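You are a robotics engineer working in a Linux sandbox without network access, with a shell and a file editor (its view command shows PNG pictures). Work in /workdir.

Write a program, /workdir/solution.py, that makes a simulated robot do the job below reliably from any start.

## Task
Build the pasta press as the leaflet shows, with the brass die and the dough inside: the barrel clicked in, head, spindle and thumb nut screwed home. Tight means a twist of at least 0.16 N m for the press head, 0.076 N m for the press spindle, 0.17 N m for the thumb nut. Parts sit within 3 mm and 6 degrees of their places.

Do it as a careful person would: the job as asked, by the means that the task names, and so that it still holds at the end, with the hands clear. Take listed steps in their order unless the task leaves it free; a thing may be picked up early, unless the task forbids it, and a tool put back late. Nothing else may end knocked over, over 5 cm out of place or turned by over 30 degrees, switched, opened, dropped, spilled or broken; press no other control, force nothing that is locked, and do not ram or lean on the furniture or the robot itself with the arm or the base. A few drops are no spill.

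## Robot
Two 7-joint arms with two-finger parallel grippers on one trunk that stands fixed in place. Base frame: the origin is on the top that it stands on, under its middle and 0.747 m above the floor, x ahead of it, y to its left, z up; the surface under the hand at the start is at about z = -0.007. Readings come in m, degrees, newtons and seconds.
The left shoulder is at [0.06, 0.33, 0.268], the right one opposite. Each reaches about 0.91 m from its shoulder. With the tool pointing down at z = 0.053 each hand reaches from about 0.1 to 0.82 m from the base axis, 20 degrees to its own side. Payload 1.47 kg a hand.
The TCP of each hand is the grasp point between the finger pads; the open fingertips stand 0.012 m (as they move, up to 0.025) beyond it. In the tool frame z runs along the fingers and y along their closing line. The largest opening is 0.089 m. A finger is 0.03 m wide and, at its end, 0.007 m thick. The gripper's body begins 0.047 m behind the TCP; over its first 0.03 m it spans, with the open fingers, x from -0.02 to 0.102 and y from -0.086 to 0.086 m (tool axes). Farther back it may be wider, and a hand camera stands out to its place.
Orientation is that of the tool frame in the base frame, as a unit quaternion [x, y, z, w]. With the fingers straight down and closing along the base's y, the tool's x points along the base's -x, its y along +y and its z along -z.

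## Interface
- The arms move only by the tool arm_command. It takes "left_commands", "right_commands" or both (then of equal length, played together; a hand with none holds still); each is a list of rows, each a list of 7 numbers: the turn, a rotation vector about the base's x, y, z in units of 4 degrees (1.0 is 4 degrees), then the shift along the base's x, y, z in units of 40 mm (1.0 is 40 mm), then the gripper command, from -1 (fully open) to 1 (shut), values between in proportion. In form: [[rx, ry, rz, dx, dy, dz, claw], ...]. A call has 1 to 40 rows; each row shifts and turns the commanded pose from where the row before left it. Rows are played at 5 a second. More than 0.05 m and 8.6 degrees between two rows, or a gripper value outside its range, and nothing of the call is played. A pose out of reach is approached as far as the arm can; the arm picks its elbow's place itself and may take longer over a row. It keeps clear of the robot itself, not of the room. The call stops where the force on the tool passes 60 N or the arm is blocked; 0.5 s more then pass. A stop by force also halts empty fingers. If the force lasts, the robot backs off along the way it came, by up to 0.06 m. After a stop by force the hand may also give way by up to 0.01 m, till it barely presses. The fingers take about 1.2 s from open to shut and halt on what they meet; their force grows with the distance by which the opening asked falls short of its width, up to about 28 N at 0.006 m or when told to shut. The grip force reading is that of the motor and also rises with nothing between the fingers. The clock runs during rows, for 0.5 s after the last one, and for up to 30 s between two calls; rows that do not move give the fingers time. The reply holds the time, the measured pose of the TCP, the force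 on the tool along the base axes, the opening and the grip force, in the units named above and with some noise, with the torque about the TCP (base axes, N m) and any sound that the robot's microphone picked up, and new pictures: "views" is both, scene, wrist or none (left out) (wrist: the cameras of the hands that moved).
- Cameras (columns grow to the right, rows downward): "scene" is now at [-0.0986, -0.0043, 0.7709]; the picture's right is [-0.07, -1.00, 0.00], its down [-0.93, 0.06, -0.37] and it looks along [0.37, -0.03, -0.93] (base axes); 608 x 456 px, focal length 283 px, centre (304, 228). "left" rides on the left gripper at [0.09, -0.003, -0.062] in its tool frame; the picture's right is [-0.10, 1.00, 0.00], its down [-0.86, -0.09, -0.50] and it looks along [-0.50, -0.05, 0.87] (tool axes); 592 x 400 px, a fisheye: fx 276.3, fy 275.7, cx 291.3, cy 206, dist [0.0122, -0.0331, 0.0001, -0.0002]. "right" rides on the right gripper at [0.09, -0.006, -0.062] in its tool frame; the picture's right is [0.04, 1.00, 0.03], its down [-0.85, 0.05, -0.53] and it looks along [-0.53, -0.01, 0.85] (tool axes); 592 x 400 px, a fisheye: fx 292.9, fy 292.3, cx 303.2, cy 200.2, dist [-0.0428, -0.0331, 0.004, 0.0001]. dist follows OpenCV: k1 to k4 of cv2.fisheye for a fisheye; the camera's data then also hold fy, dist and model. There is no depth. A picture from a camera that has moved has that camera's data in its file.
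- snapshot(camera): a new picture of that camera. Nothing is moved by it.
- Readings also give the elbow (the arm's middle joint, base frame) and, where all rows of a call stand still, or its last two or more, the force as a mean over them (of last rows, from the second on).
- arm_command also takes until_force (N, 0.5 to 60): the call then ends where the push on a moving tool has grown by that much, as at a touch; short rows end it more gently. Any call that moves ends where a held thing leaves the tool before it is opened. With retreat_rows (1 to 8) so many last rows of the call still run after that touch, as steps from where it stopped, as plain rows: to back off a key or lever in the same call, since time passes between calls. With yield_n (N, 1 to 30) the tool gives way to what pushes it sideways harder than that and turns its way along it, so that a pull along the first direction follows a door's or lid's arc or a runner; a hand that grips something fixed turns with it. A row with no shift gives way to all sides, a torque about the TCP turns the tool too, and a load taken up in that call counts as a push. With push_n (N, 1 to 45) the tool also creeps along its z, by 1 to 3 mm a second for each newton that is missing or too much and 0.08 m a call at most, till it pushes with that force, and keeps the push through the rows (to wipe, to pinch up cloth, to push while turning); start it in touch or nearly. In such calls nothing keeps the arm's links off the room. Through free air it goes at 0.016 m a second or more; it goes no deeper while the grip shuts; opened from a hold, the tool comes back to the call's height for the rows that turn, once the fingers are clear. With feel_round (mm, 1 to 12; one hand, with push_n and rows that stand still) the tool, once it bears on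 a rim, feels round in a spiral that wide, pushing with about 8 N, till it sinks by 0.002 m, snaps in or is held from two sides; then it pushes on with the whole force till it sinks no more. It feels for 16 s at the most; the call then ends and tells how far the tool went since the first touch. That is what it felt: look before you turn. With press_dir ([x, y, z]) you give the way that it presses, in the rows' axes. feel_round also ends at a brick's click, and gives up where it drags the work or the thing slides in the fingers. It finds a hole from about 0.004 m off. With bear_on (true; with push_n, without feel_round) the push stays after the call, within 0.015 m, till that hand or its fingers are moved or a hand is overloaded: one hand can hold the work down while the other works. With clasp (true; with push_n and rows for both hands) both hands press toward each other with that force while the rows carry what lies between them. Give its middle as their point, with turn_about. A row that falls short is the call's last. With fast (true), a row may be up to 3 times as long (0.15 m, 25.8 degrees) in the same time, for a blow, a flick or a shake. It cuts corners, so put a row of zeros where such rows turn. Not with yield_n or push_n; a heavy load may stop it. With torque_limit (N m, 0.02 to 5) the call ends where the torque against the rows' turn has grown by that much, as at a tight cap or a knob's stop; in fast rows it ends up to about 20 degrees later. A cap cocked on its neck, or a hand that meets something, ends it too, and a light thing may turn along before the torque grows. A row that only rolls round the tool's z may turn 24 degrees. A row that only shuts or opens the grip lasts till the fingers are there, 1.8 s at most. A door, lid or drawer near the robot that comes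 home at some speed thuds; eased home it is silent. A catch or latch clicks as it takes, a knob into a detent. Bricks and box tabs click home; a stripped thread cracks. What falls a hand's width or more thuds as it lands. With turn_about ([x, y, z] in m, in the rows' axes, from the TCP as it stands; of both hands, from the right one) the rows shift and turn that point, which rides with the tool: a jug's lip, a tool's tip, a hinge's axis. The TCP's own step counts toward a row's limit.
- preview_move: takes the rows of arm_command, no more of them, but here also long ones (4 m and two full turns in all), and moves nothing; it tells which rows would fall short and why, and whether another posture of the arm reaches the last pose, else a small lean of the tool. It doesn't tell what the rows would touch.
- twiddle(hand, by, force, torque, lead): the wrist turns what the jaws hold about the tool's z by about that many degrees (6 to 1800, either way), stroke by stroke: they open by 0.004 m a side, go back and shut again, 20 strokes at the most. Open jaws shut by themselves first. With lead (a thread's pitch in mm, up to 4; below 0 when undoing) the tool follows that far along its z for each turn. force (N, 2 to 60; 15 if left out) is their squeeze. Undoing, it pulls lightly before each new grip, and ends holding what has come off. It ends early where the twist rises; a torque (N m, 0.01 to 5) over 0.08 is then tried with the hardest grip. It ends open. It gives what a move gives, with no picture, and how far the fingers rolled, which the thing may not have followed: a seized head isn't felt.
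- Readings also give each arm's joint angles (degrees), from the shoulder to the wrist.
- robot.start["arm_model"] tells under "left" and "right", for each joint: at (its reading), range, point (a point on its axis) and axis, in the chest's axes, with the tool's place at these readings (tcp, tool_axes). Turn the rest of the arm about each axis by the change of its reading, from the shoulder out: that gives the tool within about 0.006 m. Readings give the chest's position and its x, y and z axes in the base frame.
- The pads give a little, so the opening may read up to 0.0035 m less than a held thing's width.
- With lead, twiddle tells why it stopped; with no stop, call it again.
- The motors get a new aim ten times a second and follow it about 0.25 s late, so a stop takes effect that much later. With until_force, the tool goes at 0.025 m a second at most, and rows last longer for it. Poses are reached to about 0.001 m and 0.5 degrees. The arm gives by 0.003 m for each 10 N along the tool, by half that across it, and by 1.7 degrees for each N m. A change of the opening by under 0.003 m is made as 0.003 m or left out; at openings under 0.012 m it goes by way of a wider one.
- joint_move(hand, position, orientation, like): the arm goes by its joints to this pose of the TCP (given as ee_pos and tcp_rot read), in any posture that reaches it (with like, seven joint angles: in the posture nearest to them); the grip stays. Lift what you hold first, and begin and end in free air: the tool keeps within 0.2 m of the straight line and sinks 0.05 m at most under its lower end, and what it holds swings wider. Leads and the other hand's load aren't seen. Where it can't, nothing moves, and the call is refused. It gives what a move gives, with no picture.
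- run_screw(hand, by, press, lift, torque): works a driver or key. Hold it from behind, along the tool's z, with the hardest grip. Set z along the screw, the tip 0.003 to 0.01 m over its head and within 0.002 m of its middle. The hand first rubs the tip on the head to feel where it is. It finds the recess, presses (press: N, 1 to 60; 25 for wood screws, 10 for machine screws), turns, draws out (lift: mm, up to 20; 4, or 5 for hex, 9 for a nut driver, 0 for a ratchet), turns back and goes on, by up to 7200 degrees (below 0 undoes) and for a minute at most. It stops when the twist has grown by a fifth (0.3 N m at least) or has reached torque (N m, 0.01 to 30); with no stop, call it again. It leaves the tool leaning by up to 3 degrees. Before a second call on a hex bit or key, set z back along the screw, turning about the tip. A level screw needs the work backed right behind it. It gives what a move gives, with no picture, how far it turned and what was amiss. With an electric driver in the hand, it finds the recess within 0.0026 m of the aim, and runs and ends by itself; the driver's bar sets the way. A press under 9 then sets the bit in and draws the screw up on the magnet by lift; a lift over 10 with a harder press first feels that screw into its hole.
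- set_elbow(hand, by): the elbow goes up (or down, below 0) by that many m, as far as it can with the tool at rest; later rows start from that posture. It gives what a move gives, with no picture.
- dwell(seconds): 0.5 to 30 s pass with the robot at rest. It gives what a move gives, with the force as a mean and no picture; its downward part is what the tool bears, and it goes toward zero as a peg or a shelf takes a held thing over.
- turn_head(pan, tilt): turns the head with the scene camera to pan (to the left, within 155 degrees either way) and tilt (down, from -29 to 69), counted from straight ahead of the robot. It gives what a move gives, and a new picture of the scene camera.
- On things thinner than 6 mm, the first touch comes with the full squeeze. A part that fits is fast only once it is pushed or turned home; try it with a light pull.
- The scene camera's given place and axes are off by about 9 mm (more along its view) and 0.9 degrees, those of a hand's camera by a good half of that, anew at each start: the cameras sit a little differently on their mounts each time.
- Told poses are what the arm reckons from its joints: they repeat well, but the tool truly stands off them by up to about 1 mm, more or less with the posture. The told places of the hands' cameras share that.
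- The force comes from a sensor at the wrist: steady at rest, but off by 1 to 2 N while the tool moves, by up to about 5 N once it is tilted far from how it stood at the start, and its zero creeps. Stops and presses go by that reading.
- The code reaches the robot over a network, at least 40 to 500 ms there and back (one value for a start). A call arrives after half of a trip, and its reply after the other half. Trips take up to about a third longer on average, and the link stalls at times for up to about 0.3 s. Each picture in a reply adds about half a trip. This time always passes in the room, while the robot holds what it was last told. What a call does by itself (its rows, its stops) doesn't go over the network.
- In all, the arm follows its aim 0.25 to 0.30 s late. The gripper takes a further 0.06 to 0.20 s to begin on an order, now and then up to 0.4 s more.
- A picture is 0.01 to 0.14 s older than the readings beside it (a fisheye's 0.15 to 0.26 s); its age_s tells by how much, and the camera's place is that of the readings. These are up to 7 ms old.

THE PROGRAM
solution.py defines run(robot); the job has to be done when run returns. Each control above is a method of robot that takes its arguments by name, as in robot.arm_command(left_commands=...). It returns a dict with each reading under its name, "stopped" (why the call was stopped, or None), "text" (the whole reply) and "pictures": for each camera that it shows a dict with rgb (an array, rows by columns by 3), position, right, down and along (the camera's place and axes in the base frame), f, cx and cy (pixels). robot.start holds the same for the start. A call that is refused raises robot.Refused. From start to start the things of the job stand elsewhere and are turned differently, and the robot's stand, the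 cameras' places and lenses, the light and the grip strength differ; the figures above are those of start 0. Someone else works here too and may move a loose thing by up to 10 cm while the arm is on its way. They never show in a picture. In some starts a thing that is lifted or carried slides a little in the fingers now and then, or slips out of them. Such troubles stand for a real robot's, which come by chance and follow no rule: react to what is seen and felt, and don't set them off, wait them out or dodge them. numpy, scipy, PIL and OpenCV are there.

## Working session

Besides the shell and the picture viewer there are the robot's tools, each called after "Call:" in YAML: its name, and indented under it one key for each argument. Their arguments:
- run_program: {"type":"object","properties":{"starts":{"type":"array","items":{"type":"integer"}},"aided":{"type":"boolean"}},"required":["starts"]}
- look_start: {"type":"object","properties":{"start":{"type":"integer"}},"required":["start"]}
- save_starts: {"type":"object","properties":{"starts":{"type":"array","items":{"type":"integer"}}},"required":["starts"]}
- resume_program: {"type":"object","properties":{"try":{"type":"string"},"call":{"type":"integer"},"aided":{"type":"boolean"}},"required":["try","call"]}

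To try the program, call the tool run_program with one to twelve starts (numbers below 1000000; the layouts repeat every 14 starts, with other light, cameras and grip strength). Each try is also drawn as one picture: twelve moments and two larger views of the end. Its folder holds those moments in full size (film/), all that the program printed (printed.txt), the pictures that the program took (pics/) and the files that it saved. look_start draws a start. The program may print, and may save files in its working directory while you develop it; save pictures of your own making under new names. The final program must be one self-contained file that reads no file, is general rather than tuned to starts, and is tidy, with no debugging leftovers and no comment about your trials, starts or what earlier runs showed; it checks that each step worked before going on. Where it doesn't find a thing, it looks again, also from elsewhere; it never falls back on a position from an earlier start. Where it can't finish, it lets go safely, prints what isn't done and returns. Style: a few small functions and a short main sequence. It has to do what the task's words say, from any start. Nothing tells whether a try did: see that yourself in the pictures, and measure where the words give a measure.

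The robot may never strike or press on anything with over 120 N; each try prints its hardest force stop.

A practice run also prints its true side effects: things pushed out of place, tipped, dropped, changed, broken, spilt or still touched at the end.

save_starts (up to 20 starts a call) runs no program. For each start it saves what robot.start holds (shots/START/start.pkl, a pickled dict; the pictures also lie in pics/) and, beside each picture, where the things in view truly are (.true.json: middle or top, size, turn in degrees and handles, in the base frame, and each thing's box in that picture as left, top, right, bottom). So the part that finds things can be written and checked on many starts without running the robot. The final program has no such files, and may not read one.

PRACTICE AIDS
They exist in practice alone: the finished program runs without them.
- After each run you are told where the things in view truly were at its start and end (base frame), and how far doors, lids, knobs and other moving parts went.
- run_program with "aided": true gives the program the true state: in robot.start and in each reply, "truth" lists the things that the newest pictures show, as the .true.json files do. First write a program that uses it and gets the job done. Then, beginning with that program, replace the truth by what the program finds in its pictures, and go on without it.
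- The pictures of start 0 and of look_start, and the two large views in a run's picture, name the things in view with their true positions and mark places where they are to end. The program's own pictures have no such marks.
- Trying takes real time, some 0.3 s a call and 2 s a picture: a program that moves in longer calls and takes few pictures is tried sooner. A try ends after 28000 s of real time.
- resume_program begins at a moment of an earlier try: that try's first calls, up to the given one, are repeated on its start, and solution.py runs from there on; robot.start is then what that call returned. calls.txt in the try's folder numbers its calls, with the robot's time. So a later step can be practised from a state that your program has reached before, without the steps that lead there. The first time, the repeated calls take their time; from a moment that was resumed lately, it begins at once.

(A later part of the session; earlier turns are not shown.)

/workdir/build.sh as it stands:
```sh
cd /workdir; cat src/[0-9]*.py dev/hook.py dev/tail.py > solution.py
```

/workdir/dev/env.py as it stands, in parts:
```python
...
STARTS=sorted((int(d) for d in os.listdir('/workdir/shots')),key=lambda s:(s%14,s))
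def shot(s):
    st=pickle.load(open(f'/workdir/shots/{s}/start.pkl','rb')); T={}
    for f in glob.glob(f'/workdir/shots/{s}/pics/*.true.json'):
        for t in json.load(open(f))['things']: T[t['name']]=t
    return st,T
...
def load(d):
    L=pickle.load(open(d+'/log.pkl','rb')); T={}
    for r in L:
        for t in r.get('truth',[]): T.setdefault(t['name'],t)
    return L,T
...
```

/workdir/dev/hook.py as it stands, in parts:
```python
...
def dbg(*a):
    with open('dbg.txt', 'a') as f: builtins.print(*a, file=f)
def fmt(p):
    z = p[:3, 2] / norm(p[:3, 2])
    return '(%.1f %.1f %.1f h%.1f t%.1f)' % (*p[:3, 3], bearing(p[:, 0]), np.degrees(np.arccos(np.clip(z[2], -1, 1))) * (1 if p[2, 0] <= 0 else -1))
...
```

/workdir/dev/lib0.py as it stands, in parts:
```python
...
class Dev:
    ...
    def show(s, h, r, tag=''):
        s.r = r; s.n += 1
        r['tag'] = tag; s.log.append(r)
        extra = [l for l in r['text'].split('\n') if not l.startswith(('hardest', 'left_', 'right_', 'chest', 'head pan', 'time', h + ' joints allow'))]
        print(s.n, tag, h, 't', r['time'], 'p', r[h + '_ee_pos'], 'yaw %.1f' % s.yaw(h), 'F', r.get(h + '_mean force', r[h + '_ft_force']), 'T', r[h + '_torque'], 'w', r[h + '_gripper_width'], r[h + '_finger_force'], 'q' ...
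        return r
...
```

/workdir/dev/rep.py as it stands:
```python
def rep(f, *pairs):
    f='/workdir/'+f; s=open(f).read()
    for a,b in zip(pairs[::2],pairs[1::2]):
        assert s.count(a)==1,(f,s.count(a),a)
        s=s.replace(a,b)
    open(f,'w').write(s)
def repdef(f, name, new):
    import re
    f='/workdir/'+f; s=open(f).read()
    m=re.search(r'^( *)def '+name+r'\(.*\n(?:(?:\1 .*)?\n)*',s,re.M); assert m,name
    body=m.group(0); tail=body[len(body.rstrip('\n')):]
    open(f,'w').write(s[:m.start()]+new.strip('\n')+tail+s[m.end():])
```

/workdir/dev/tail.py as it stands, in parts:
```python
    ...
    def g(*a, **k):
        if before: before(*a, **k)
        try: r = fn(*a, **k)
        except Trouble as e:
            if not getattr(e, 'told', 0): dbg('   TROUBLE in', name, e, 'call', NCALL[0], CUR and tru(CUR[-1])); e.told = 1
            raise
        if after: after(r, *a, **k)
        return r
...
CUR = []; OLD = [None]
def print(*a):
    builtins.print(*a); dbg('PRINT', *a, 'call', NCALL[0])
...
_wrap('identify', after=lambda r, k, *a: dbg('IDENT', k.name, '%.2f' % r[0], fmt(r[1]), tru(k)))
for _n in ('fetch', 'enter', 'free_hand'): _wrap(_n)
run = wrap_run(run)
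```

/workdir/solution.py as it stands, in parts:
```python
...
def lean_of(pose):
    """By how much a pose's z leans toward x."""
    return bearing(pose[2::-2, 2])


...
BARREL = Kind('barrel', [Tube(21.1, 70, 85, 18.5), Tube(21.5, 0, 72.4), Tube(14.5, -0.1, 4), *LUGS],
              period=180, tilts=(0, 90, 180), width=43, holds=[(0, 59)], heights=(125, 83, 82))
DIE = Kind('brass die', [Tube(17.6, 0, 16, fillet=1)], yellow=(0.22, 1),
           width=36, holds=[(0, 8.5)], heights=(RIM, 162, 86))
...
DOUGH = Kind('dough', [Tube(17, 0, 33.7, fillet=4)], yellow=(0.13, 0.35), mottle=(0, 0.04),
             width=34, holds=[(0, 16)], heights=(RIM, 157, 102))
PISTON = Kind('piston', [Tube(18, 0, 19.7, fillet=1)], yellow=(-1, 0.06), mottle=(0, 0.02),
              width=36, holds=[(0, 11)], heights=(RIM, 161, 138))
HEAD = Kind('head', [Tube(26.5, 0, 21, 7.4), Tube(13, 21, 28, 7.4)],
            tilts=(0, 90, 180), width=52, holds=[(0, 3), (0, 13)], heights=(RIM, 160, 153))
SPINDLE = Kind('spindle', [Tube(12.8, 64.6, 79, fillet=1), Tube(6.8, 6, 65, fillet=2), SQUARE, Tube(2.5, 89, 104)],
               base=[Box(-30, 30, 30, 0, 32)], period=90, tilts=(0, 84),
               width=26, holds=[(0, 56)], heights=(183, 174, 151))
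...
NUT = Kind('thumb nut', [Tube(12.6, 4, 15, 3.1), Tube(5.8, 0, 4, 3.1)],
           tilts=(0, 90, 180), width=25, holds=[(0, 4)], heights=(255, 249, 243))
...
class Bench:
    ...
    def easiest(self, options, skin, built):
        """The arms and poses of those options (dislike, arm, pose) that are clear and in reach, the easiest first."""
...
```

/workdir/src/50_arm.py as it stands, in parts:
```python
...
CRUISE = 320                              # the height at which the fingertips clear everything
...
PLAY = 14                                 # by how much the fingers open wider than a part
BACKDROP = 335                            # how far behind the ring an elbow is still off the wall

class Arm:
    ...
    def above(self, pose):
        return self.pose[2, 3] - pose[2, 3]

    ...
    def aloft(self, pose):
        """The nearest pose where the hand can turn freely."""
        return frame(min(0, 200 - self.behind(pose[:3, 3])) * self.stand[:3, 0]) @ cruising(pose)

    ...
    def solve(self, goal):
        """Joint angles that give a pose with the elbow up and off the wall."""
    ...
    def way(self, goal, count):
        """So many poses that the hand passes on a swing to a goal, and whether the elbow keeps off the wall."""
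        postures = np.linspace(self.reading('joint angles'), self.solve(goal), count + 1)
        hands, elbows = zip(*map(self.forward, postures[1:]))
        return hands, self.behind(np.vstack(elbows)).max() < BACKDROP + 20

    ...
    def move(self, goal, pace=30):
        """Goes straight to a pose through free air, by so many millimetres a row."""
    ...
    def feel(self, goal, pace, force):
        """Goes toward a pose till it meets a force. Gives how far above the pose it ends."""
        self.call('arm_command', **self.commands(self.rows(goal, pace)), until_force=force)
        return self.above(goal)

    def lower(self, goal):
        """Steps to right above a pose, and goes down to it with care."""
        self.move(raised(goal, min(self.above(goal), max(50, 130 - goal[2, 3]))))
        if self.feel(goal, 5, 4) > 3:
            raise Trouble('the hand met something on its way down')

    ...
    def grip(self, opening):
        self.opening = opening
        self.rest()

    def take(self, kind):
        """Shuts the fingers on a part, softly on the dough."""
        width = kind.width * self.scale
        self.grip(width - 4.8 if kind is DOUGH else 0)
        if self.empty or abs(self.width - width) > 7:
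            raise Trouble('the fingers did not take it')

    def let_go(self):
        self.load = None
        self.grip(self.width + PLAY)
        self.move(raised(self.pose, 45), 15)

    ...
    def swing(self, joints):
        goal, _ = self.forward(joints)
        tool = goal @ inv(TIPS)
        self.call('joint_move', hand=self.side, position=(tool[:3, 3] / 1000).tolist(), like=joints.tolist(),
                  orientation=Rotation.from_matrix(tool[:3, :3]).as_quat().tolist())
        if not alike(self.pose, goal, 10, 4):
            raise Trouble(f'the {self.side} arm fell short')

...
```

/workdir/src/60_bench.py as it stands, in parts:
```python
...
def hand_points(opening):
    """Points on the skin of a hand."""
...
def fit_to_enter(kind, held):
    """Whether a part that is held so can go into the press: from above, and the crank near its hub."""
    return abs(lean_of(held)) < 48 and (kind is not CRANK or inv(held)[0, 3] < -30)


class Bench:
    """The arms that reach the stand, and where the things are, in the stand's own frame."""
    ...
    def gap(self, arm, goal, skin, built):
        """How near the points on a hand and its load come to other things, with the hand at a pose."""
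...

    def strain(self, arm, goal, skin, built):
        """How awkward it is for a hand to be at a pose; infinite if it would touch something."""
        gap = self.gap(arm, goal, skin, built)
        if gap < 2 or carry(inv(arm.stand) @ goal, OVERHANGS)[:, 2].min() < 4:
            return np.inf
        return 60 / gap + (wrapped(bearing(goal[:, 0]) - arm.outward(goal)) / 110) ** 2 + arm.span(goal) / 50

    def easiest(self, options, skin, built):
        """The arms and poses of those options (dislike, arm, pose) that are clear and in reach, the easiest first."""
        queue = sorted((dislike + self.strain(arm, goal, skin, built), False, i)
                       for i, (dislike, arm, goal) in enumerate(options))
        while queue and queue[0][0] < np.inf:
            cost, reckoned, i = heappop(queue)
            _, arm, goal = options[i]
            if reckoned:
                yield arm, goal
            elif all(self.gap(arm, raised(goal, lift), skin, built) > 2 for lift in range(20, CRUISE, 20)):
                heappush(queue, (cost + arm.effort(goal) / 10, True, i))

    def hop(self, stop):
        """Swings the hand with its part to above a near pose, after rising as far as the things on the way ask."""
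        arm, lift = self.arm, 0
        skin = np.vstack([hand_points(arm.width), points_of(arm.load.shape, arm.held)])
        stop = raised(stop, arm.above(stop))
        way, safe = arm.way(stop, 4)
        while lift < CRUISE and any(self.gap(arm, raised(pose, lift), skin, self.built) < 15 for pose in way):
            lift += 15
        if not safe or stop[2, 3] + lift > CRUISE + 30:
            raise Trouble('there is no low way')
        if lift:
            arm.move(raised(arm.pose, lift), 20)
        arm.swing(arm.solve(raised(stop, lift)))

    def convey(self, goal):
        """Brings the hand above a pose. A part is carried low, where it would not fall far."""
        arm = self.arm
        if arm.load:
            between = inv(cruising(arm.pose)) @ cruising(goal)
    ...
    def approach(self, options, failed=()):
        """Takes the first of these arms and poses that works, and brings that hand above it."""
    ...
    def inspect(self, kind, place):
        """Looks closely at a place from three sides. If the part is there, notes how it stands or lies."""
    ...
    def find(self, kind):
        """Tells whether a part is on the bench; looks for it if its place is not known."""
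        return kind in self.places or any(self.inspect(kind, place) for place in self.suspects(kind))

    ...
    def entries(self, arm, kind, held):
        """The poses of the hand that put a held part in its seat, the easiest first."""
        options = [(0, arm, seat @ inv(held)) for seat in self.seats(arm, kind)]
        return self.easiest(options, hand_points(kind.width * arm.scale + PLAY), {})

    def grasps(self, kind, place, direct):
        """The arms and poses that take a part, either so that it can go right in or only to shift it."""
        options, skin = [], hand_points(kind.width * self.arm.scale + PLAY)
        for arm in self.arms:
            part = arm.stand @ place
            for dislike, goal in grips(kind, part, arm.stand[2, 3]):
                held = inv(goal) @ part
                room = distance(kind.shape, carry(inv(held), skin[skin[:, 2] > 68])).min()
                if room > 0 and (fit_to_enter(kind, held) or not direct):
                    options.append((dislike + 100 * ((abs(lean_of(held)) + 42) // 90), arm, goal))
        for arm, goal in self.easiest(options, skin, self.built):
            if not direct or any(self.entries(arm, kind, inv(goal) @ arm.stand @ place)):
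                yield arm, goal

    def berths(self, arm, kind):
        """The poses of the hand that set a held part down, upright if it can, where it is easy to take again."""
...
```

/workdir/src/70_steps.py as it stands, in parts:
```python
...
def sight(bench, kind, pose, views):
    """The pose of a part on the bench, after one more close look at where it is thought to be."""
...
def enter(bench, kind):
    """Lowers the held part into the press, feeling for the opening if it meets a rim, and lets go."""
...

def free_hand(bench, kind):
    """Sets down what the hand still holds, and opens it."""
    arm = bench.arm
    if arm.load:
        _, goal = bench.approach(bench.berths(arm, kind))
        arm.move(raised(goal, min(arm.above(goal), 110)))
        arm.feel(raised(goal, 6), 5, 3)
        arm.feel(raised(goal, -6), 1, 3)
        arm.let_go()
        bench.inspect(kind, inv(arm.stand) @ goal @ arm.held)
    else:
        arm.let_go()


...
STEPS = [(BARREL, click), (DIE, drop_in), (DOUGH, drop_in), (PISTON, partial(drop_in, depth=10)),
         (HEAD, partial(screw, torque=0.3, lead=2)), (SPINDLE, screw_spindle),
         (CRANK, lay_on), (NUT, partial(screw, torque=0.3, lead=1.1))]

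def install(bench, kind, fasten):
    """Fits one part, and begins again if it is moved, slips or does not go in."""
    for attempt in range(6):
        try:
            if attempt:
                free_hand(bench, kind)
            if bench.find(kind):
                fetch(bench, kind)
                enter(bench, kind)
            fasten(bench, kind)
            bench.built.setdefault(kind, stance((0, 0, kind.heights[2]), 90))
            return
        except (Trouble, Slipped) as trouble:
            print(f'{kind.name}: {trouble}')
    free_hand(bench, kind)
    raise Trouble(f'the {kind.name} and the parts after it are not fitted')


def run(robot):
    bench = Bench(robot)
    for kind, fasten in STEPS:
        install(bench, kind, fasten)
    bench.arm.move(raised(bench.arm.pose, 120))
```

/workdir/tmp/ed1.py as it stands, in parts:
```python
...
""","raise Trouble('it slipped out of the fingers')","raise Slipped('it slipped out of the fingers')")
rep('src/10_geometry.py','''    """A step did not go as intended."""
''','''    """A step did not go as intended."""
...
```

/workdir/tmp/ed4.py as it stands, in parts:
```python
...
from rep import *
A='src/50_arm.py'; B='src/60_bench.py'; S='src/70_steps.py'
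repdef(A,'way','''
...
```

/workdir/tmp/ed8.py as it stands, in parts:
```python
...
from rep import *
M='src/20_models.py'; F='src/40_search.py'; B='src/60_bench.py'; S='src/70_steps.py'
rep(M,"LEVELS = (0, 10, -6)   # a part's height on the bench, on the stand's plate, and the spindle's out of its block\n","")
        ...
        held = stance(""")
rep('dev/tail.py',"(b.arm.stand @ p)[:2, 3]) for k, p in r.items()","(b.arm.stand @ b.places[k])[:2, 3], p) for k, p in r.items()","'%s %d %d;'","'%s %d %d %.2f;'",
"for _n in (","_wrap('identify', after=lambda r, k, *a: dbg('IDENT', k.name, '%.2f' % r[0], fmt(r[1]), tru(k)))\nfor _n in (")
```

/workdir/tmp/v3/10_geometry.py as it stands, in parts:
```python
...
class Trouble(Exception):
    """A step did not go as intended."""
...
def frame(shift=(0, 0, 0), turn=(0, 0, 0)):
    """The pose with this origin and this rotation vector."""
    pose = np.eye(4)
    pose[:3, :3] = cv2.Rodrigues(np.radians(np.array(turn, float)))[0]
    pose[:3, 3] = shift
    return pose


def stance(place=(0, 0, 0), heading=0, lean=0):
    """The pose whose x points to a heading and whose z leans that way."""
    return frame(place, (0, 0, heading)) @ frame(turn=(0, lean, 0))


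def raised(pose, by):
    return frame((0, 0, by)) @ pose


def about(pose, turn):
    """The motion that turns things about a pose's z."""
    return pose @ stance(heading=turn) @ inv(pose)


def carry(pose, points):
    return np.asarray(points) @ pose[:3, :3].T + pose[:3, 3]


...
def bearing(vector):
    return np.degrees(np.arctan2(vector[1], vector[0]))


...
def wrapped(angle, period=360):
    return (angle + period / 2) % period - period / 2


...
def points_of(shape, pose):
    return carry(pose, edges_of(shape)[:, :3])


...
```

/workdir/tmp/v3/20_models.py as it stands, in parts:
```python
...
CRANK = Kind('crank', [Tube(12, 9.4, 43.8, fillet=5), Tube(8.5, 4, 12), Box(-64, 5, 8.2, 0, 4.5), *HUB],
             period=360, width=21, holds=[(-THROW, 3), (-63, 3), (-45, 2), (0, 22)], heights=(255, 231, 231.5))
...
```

```bash
cd /workdir && cat runs/034_start100/out.txt; sh build.sh
```

```text
15 16 q[ 43. -57.   2. 138.  -1. 114. -13.] r80 8-30/30B 30-32/32B | r87 15-29/29B 33-33/33?(row 33: joint 4 at its end (1 is at the shoulder); short by 0.01 m and 0.0 degrees; no cl | r94 22-29/29B+ 34-34/34B+ | r101 OK OK | r110 OK OK
15 24 q[ 45. -49.   3. 136.  -2. 118. -11.] r80 13-30/30B+ OK | r87 23-29/29B+ OK | r94 OK OK | r101 OK OK | r110 OK OK
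15 32 q[ 44. -42.   4. 133.  -3. 120. -11.] r80 13-30/30B+ OK | r87 23-29/29B+ OK | r94 OK OK | r101 OK OK | r110 OK OK
15 40 q[ 46. -35.   4. 132.  -4. 123.  -9.] r80 24-30/30B+ OK | r87 23-29/29B+ OK | r94 OK OK | r101 OK OK | r110 OK OK
-15 24 q[ 39. -50.  -3. 136.   2. 117.  11.] r80 6-30/30B 32-32/32?(row 32: joint 4 at its end (1 is at the shoulder); short by 0.01 m and 0.0 degrees; no cl | r87 22-29/29B+ OK | r94 22-29/29B+ OK | r101 OK OK | r110 OK OK
45 24 q[ 49. -54.   9. 138.  -6. 116. -35.] r80 6-30/30B 30-31/32?(row 30: joint 4 at its end (1 is at the shoulder); short by 0.009 m and 0.0 degrees; no c | r87 5-29/29B 33-33/33B | r94 12-29/29B+ OK | r101 21-28/28B+ OK | r110 OK OK
45 32 q[ 51. -47.  11. 136.  -8. 118. -32.] r80 6-30/30B 32-32/32B | r87 5-29/29B OK | r94 13-29/29B+ OK | r101 22-28/28B+ OK | r110 OK OK
-45 32 q[ 30. -47. -10. 136.   9. 118.  31.] r80 6-30/30B 31-32/32B | r87 6-29/29B 33-33/33B | r94 13-29/29B 33-33/33B | r101 22-28/28B+ OK | r110 OK OK
150 -24 q[  39.  -51.   -7.  136.    4.  117. -155.] r80 5-30/30B 29-32/32B | r87 7-29/29B 31-33/33B | r94 14-29/29B 33-34/34B | r101 14-28/28B 33-34/34B | r110 16-28/28B 35-35/35B
150 -32 q[  34.  -44.   -7.  135.    6.  120. -160.] r80 6-30/30B 31-32/32B | r87 12-29/29B 32-33/33B | r94 16-29/29B 34-34/34B | r101 22-28/28B+ OK | r110 OK OK
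150 -44 q[  35.  -34.  -10.  132.    7.  124. -161.] r80 6-30/30B 31-31/32?(row 31: joint 7 at its end (1 is at the shoulder); short by 0.006 m and 0.0 degrees; no c | r87 13-29/29B+ OK | r94 23-29/29B+ OK | r101 22-28/28B+ OK | r110 OK OK
-150 -32 q[ 49. -44.   7. 134.  -6. 120. 160.] r80 7-30/30B 30-32/32B | r87 12-29/29B 32-33/33B | r94 15-29/29B 34-34/34B | r101 22-28/28B OK | r110 OK OK
-150 -44 q[ 49. -34.  10. 132.  -7. 124. 162.] r80 7-30/30B+ OK | r87 13-29/29B+ OK | r94 23-29/29B+ OK | r101 28-28/28?(row 28: joint 7 at its end (1 is at the shoulder); short by 0.006 m and 0.0 degrees; anot+ OK | r110 OK OK
170 -32 travel it is out of reach
170 -44 travel it is out of reach
```

```bash
cd /workdir && python - <<'EOF'
exec(open('dev/rep.py').read())
rep('src/10_geometry.py','''def about(pose, turn):''','''def backed(pose, by):
    """A pose drawn back along its own z."""
    return pose @ frame((0, 0, by))


def about(pose, turn):''')
rep('src/50_arm.py','self.move(raised(self.pose, 45), 15)','self.move(backed(self.pose, 45), 15)',
 '''BACKDROP = 335 ''','''POISE = 60                                # how far back from a part the hand pauses for a look
BACKDROP = 335 ''')
rep('src/60_bench.py','''            elif all(self.gap(arm, raised(goal, lift), skin, built) > 2 for lift in range(20, CRUISE, 20)):''','''            elif self.open_above(arm, goal, skin, built):''',
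'''    def strain(self''','''    def open_above(self, arm, goal, skin, built):
        return all(self.gap(arm, raised(goal, lift), skin, built) > 2 for lift in range(0, CRUISE, 20))

    def strain(self''',
'''"""The arms and poses that take a part, either''','''"""The arms and the poses from which they go in to take a part, either''',
'''            if not direct or any(self.entries(arm, kind, inv(goal) @ arm.stand @ place)):
                yield arm, goal
''','''            poised, held = backed(goal, POISE), inv(goal) @ arm.stand @ place
            if self.open_above(arm, poised, skin, self.built) and (not direct or any(self.entries(arm, kind, held))):
                yield arm, poised
''','so that it can go right in or only to shift it','to fit it or only to shift it')
repdef('src/70_steps.py','fetch','''
def reach_for(bench, kind):
    """Puts the open fingers round a part, looking at it again and again on the way. Gives its pose in the hand."""
    place = bench.places.pop(kind)
    for arm in bench.arms:
        arm.grip(kind.width * arm.scale + PLAY)
    options = chain(bench.grasps(kind, place, True), bench.grasps(kind, place, False))
    arm, poised = bench.approach(options, bench.barred)
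    part, views = arm.stand @ place, []
    hold = inv(part) @ backed(poised, -POISE)
    arm.move(raised(poised, max(0, 130 - poised[2, 3])))
    for back in (POISE, 0):
        part = sight(bench, kind, part, views)
        bench.barred.append((arm, poised))
        arm.lower(backed(part @ hold, back))
        bench.barred.pop()
    return inv(arm.pose) @ sight(bench, kind, part, views)


def fetch(bench, kind):
    """Picks a part up. The fingers centre it and square it as they shut."""
    held, arm = reach_for(bench, kind), bench.arm
    arm.take(kind)
    held = frame(turn=np.degrees(held[1, 2]) * np.cross((0, 1, 0), held[:3, 2]) / arm.scale ** 2) @ held
    if kind is CRANK and fit_to_enter(kind, held):
        held = stance(heading=-wrapped(bearing(held[:, 1]) - 90, 180)) @ held
    arm.load, arm.held = kind, frame((0, -held[1, 3], 0)) @ held
    arm.move(raised(arm.pose, 35) if kind.base else raised(backed(arm.pose, 30), 5), 8)
''')
EOF
grep -n "lower(" src/*.py; grep -n "def lower" -A7 src/50_arm.py
```

```text
src/50_arm.py:138:    def lower(self, goal):
src/60_bench.py:245:                arm.lower(self.approach(self.easiest(options, hand_points(WIDEST), self.built))[1])
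src/70_steps.py:27:        arm.lower(backed(part @ hold, back))
src/70_steps.py:122:        arm.lower(goal)
src/70_steps.py:149:        arm.lower(goal)
138:    def lower(self, goal):
139-        """Steps to right above a pose, and goes down to it with care."""
140-        self.move(raised(goal, min(self.above(goal), max(50, 130 - goal[2, 3]))))
141-        if self.feel(goal, 5, 4) > 3:
142-            raise Trouble('the hand met something on its way down')
143-
144-    def can_move(self, goal):
145-        return self.robot.preview_move(**self.commands(self.rows(goal, 12)))['text'].startswith('every row')
```

```bash
cd /workdir && python - <<'EOF'
exec(open('dev/rep.py').read())
repdef('src/50_arm.py','lower','''
    def creep(self, goal):
        """Goes down to a pose so that a touch would stop it."""
        if self.feel(goal, 5, 4) > 3:
            raise Trouble('the hand met something on its way down')

    def lower(self, goal):
        """Steps to right above a pose, and creeps down to it."""
        self.move(raised(goal, min(self.above(goal), max(50, 130 - goal[2, 3]))))
        self.creep(goal)
''')
rep('src/70_steps.py','''    hold = inv(part) @ backed(poised, -POISE)
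    arm.move(raised(poised, max(0, 130 - poised[2, 3])))
    for back in (POISE, 0):
        part = sight(bench, kind, part, views)
        bench.barred.append((arm, poised))
        arm.lower(backed(part @ hold, back))
        bench.barred.pop()
''','''    beside = inv(part) @ poised
    bench.barred.append((arm, poised))
    arm.move(raised(poised, 140 - poised[2, 3]))
    part = sight(bench, kind, part, views)
    arm.lower(part @ beside)
    part = sight(bench, kind, part, views)
    arm.move(part @ beside)
    arm.creep(backed(part @ beside, -POISE))
    bench.barred.pop()
''')
repdef('src/60_bench.py','hop','''
    def hop(self, stop):
        """Swings the hand with its part to above a near pose, after rising as far as the things on the way ask."""
        def room(pose):
            return min(self.gap(arm, pose, skin, self.built), *carry(inv(arm.stand) @ pose, skin)[:, 2])

        arm, lift = self.arm, 0
        skin = np.vstack([hand_points(arm.width), points_of(arm.load.shape, arm.held)])
        stop = raised(stop, arm.above(stop))
        way, safe = arm.way(stop, 4)
        while lift < CRUISE and any(room(raised(pose, lift)) < 15 for pose in way):
            lift += 15
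        if not safe or stop[2, 3] + lift > CRUISE + 30:
            raise Trouble('there is no low way')
        if lift:
            arm.move(raised(arm.pose, lift), 20)
        arm.swing(arm.solve(raised(stop, lift)))
''')
repdef('src/70_steps.py','free_hand','''
def free_hand(bench):
    """Sets down what the hand still holds where it can be taken anew, and opens the hand."""
    arm, kind = bench.arm, bench.arm.load
    if kind:
        _, goal = bench.approach(bench.berths(arm, kind))
        arm.lower(raised(goal, 10))
        arm.feel(raised(goal, -8), 1, 3)
        arm.let_go()
        bench.inspect(kind, inv(arm.stand) @ goal @ arm.held)
    else:
        arm.let_go()


def withdraw(arm):
    """Lowers anything that is still held till it rests, and takes the hand clear of the work."""
    with suppress(Trouble, Slipped):
        if arm.load:
            arm.feel(raised(arm.pose, -arm.above(arm.stand)), 5, 3)
            arm.let_go()
        arm.move(raised(arm.aloft(arm.pose), 70))
''')
repdef('src/70_steps.py','install','''
def install(bench, kind, fasten):
    """Fits one part, and begins again if it is moved, slips or does not go in.

    A part that is nowhere on the bench may be in the press already; fastening it will show.
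    """
    tries = 9
    while tries > 0:
        try:
            if bench.find(kind):
                fetch(bench, kind)
                enter(bench, kind)
            else:
                tries -= 3
            fasten(bench, kind)
            bench.built.setdefault(kind, stance((0, 0, kind.heights[2]), 90))
            return
        except (Trouble, Slipped) as trouble:
            print(f'{kind.name}: {trouble}')
            tries -= 1
        for _ in range(3):
            with suppress(Trouble, Slipped):
                free_hand(bench)
                break
        if bench.arm.load:
            break
    raise Trouble(f'the {kind.name} could not be fitted')
''')
s=open('src/70_steps.py').read()
s=s[:s.index('def run(robot)')]+'''def run(robot):
    bench, to_do = None, list(STEPS)
    try:
        bench = Bench(robot)
        while to_do:
            install(bench, *to_do[0])
            to_do.pop(0)
        print('The pasta press is built.')
    except Trouble as trouble:
        print(f'Stopped, as {trouble}. Not fitted:', ', '.join(kind.name for kind, _ in to_do))
    if bench:
        withdraw(bench.arm)
'''
open('src/70_steps.py','w').write(s)
rep('dev/tail.py',"('fetch', 'enter', 'free_hand')","('fetch', 'enter', 'free_hand')")
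EOF
cat dev/drop.py
```

```text
def drop_run(robot):
    rng = np.random.default_rng(int(abs(robot.start['left_ee_pos'][0]) * 1e4))
    bench = Bench(robot)
    for r in LOG:
        if 'mount' in r: r['phase'] = 'survey'
    LOG[-1]['cal'] = {a.side: (a.stand, a.mount) for a in bench.arms}
    LOG[-1]['places'] = {k.name: p for k, p in bench.places.items()}
    for kind in [NUT] + PARTS[:-1]:
        CUR.append(kind)
        try:
            if kind not in bench.places: continue
            fetch(bench, kind)
            arm = bench.arm
            here = arm.pose
            stop = stance(here[:3, 3] * 0.65 + 0.35 * (arm.stand @ frame((-90, 0, 0)))[:3, 3], 0)
            stop = stance((*stop[:2, 3], 200), arm.outward(stop), lean_of(stance(heading=-bearing(here[:, 0])) @ here))
            bench.convey(stop)
            arm.move(raised(arm.pose, max(0, here[2, 3] + 45 - arm.pose[2, 3])))
            tilt = rng.choice([-50, -35, 30])
            with suppress(Trouble): arm.move(arm.pose @ stance(lean=tilt))
            dbg('DROP', kind.name, fmt(arm.pose @ arm.held))
            arm.let_go()
        except (Trouble, Slipped) as e:
            dbg('PRINT', kind.name, e)
            with suppress(Trouble): bench.arm.let_go()
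        arm = bench.arm
        arm.grip(WIDEST)
        n = len(LOG)
        bench.tour(arm, [(0, 0, CRUISE, h, 0) for h in range(-150, 151, 60)])
        T = {}
        for r in LOG[n:]:
            r['phase'] = 'seek'; T.update({t['name']: t for t in r['truth']})
        t = T.get(TN.get(kind.name, kind.name))
        dbg('LIES', kind.name, t and (np.round(np.array(t['centre']) * 1e3), t['foot_top_z'], t['yaw'], t['tilt']))
        if t:
            p = carry(inv(arm.stand), 1e3 * np.array(t['centre']))
            n = len(LOG)
            z = 170 if norm(p[:2]) > 120 else 200
            for h, lean in ((-70, 0), (0, 16), (70, 0)):
                bench.tour(arm, [(p[0], p[1], z if p[0] < 60 else 300, h, lean)])
            for r in LOG[n:]: r['phase'] = 'close'
            bench.places[kind] = frame((p[0], p[1], 0))
run = wrap_run(drop_run)
```

```bash
cd /workdir && cat > dev/topple.py <<'EOF'

_install = install
def install(bench, kind, fasten):
    global grips
    pick = int(abs(bench.arm.robot.start['left_ee_pos'][0]) * 1e4) % 2
    if kind in ([BARREL, PISTON, NUT, HEAD], [DOUGH, SPINDLE, CRANK, DIE])[pick]:
        CUR.append(kind); old = grips
        try:
            grips = lambda k, p, f: [(0, g) for d, g in old(k, p, f) if 0.6 < g[2, 2] < 0.86]
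            fetch(bench, kind); grips = old
            arm = bench.arm; load = points_of(kind.shape, arm.held); options = []
            for clearing, heading, tilt in product(bench.clearings, range(0, 360, 45), (86, -86)):
                goal = stance(heading=heading, lean=tilt - lean_of(arm.held))
                points = carry(goal, load)
                goal[:3, 3] = (arm.stand @ clearing)[:3, 3] - (*points[:, :2].mean(0), points[:, 2].min())
                if goal[2, 2] > 0.5: options.append((np.random.uniform(0, 8), arm, goal))
            _, goal = bench.approach(bench.easiest(options, np.vstack([hand_points(arm.width + PLAY), load]), bench.built))
            arm.lower(raised(goal, 10)); arm.feel(raised(goal, -8), 1, 3); arm.let_go()
            dbg('PRINT toppled', kind.name, fmt(goal @ arm.held), NCALL[0])
        except (Trouble, Slipped) as e:
            dbg('PRINT topple failed', kind.name, e); grips = old
            with suppress(Trouble, Slipped): free_hand(bench)
        grips = old
    _install(bench, kind, fasten)
EOF
cat src/[0-9]*.py dev/hook.py dev/tail.py dev/topple.py > solution.py; python -c "exec(open('solution.py').read())"; OMP_NUM_THREADS=1 python - <<'EOF'
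exec(open('/workdir/dev/env.py').read())
print([(s,s%14,int(abs(shot(s)[0]['left_ee_pos'][0])*1e4)%2) for s in STARTS if 100<=s<160])
EOF
```

```text
[(112, 0, 0), (126, 0, 1), (113, 1, 1), (127, 1, 0), (141, 1, 0), (155, 1, 0), (100, 2, 1), (114, 2, 1), (128, 2, 0), (101, 3, 0), (115, 3, 1), (129, 3, 0), (102, 4, 1), (116, 4, 1), (130, 4, 1), (103, 5, 0), (117, 5, 0), (131, 5, 0), (145, 5, 1), (159, 5, 1), (104, 6, 0), (118, 6, 0), (132, 6, 0), (146, 6, 1), (105, 7, 0), (119, 7, 0), (133, 7, 1), (106, 8, 0), (120, 8, 0), (134, 8, 0), (107, 9, 1), (121, 9, 0), (135, 9, 0), (108, 10, 1), (122, 10, 0), (136, 10, 0), (150, 10, 0), (109, 11, 0), (123, 11, 0), (137, 11, 1), (110, 12, 0), (124, 12, 0), (138, 12, 0), (152, 12, 1), (111, 13, 0), (125, 13, 1), (139, 13, 1), (153, 13, 0)]
```

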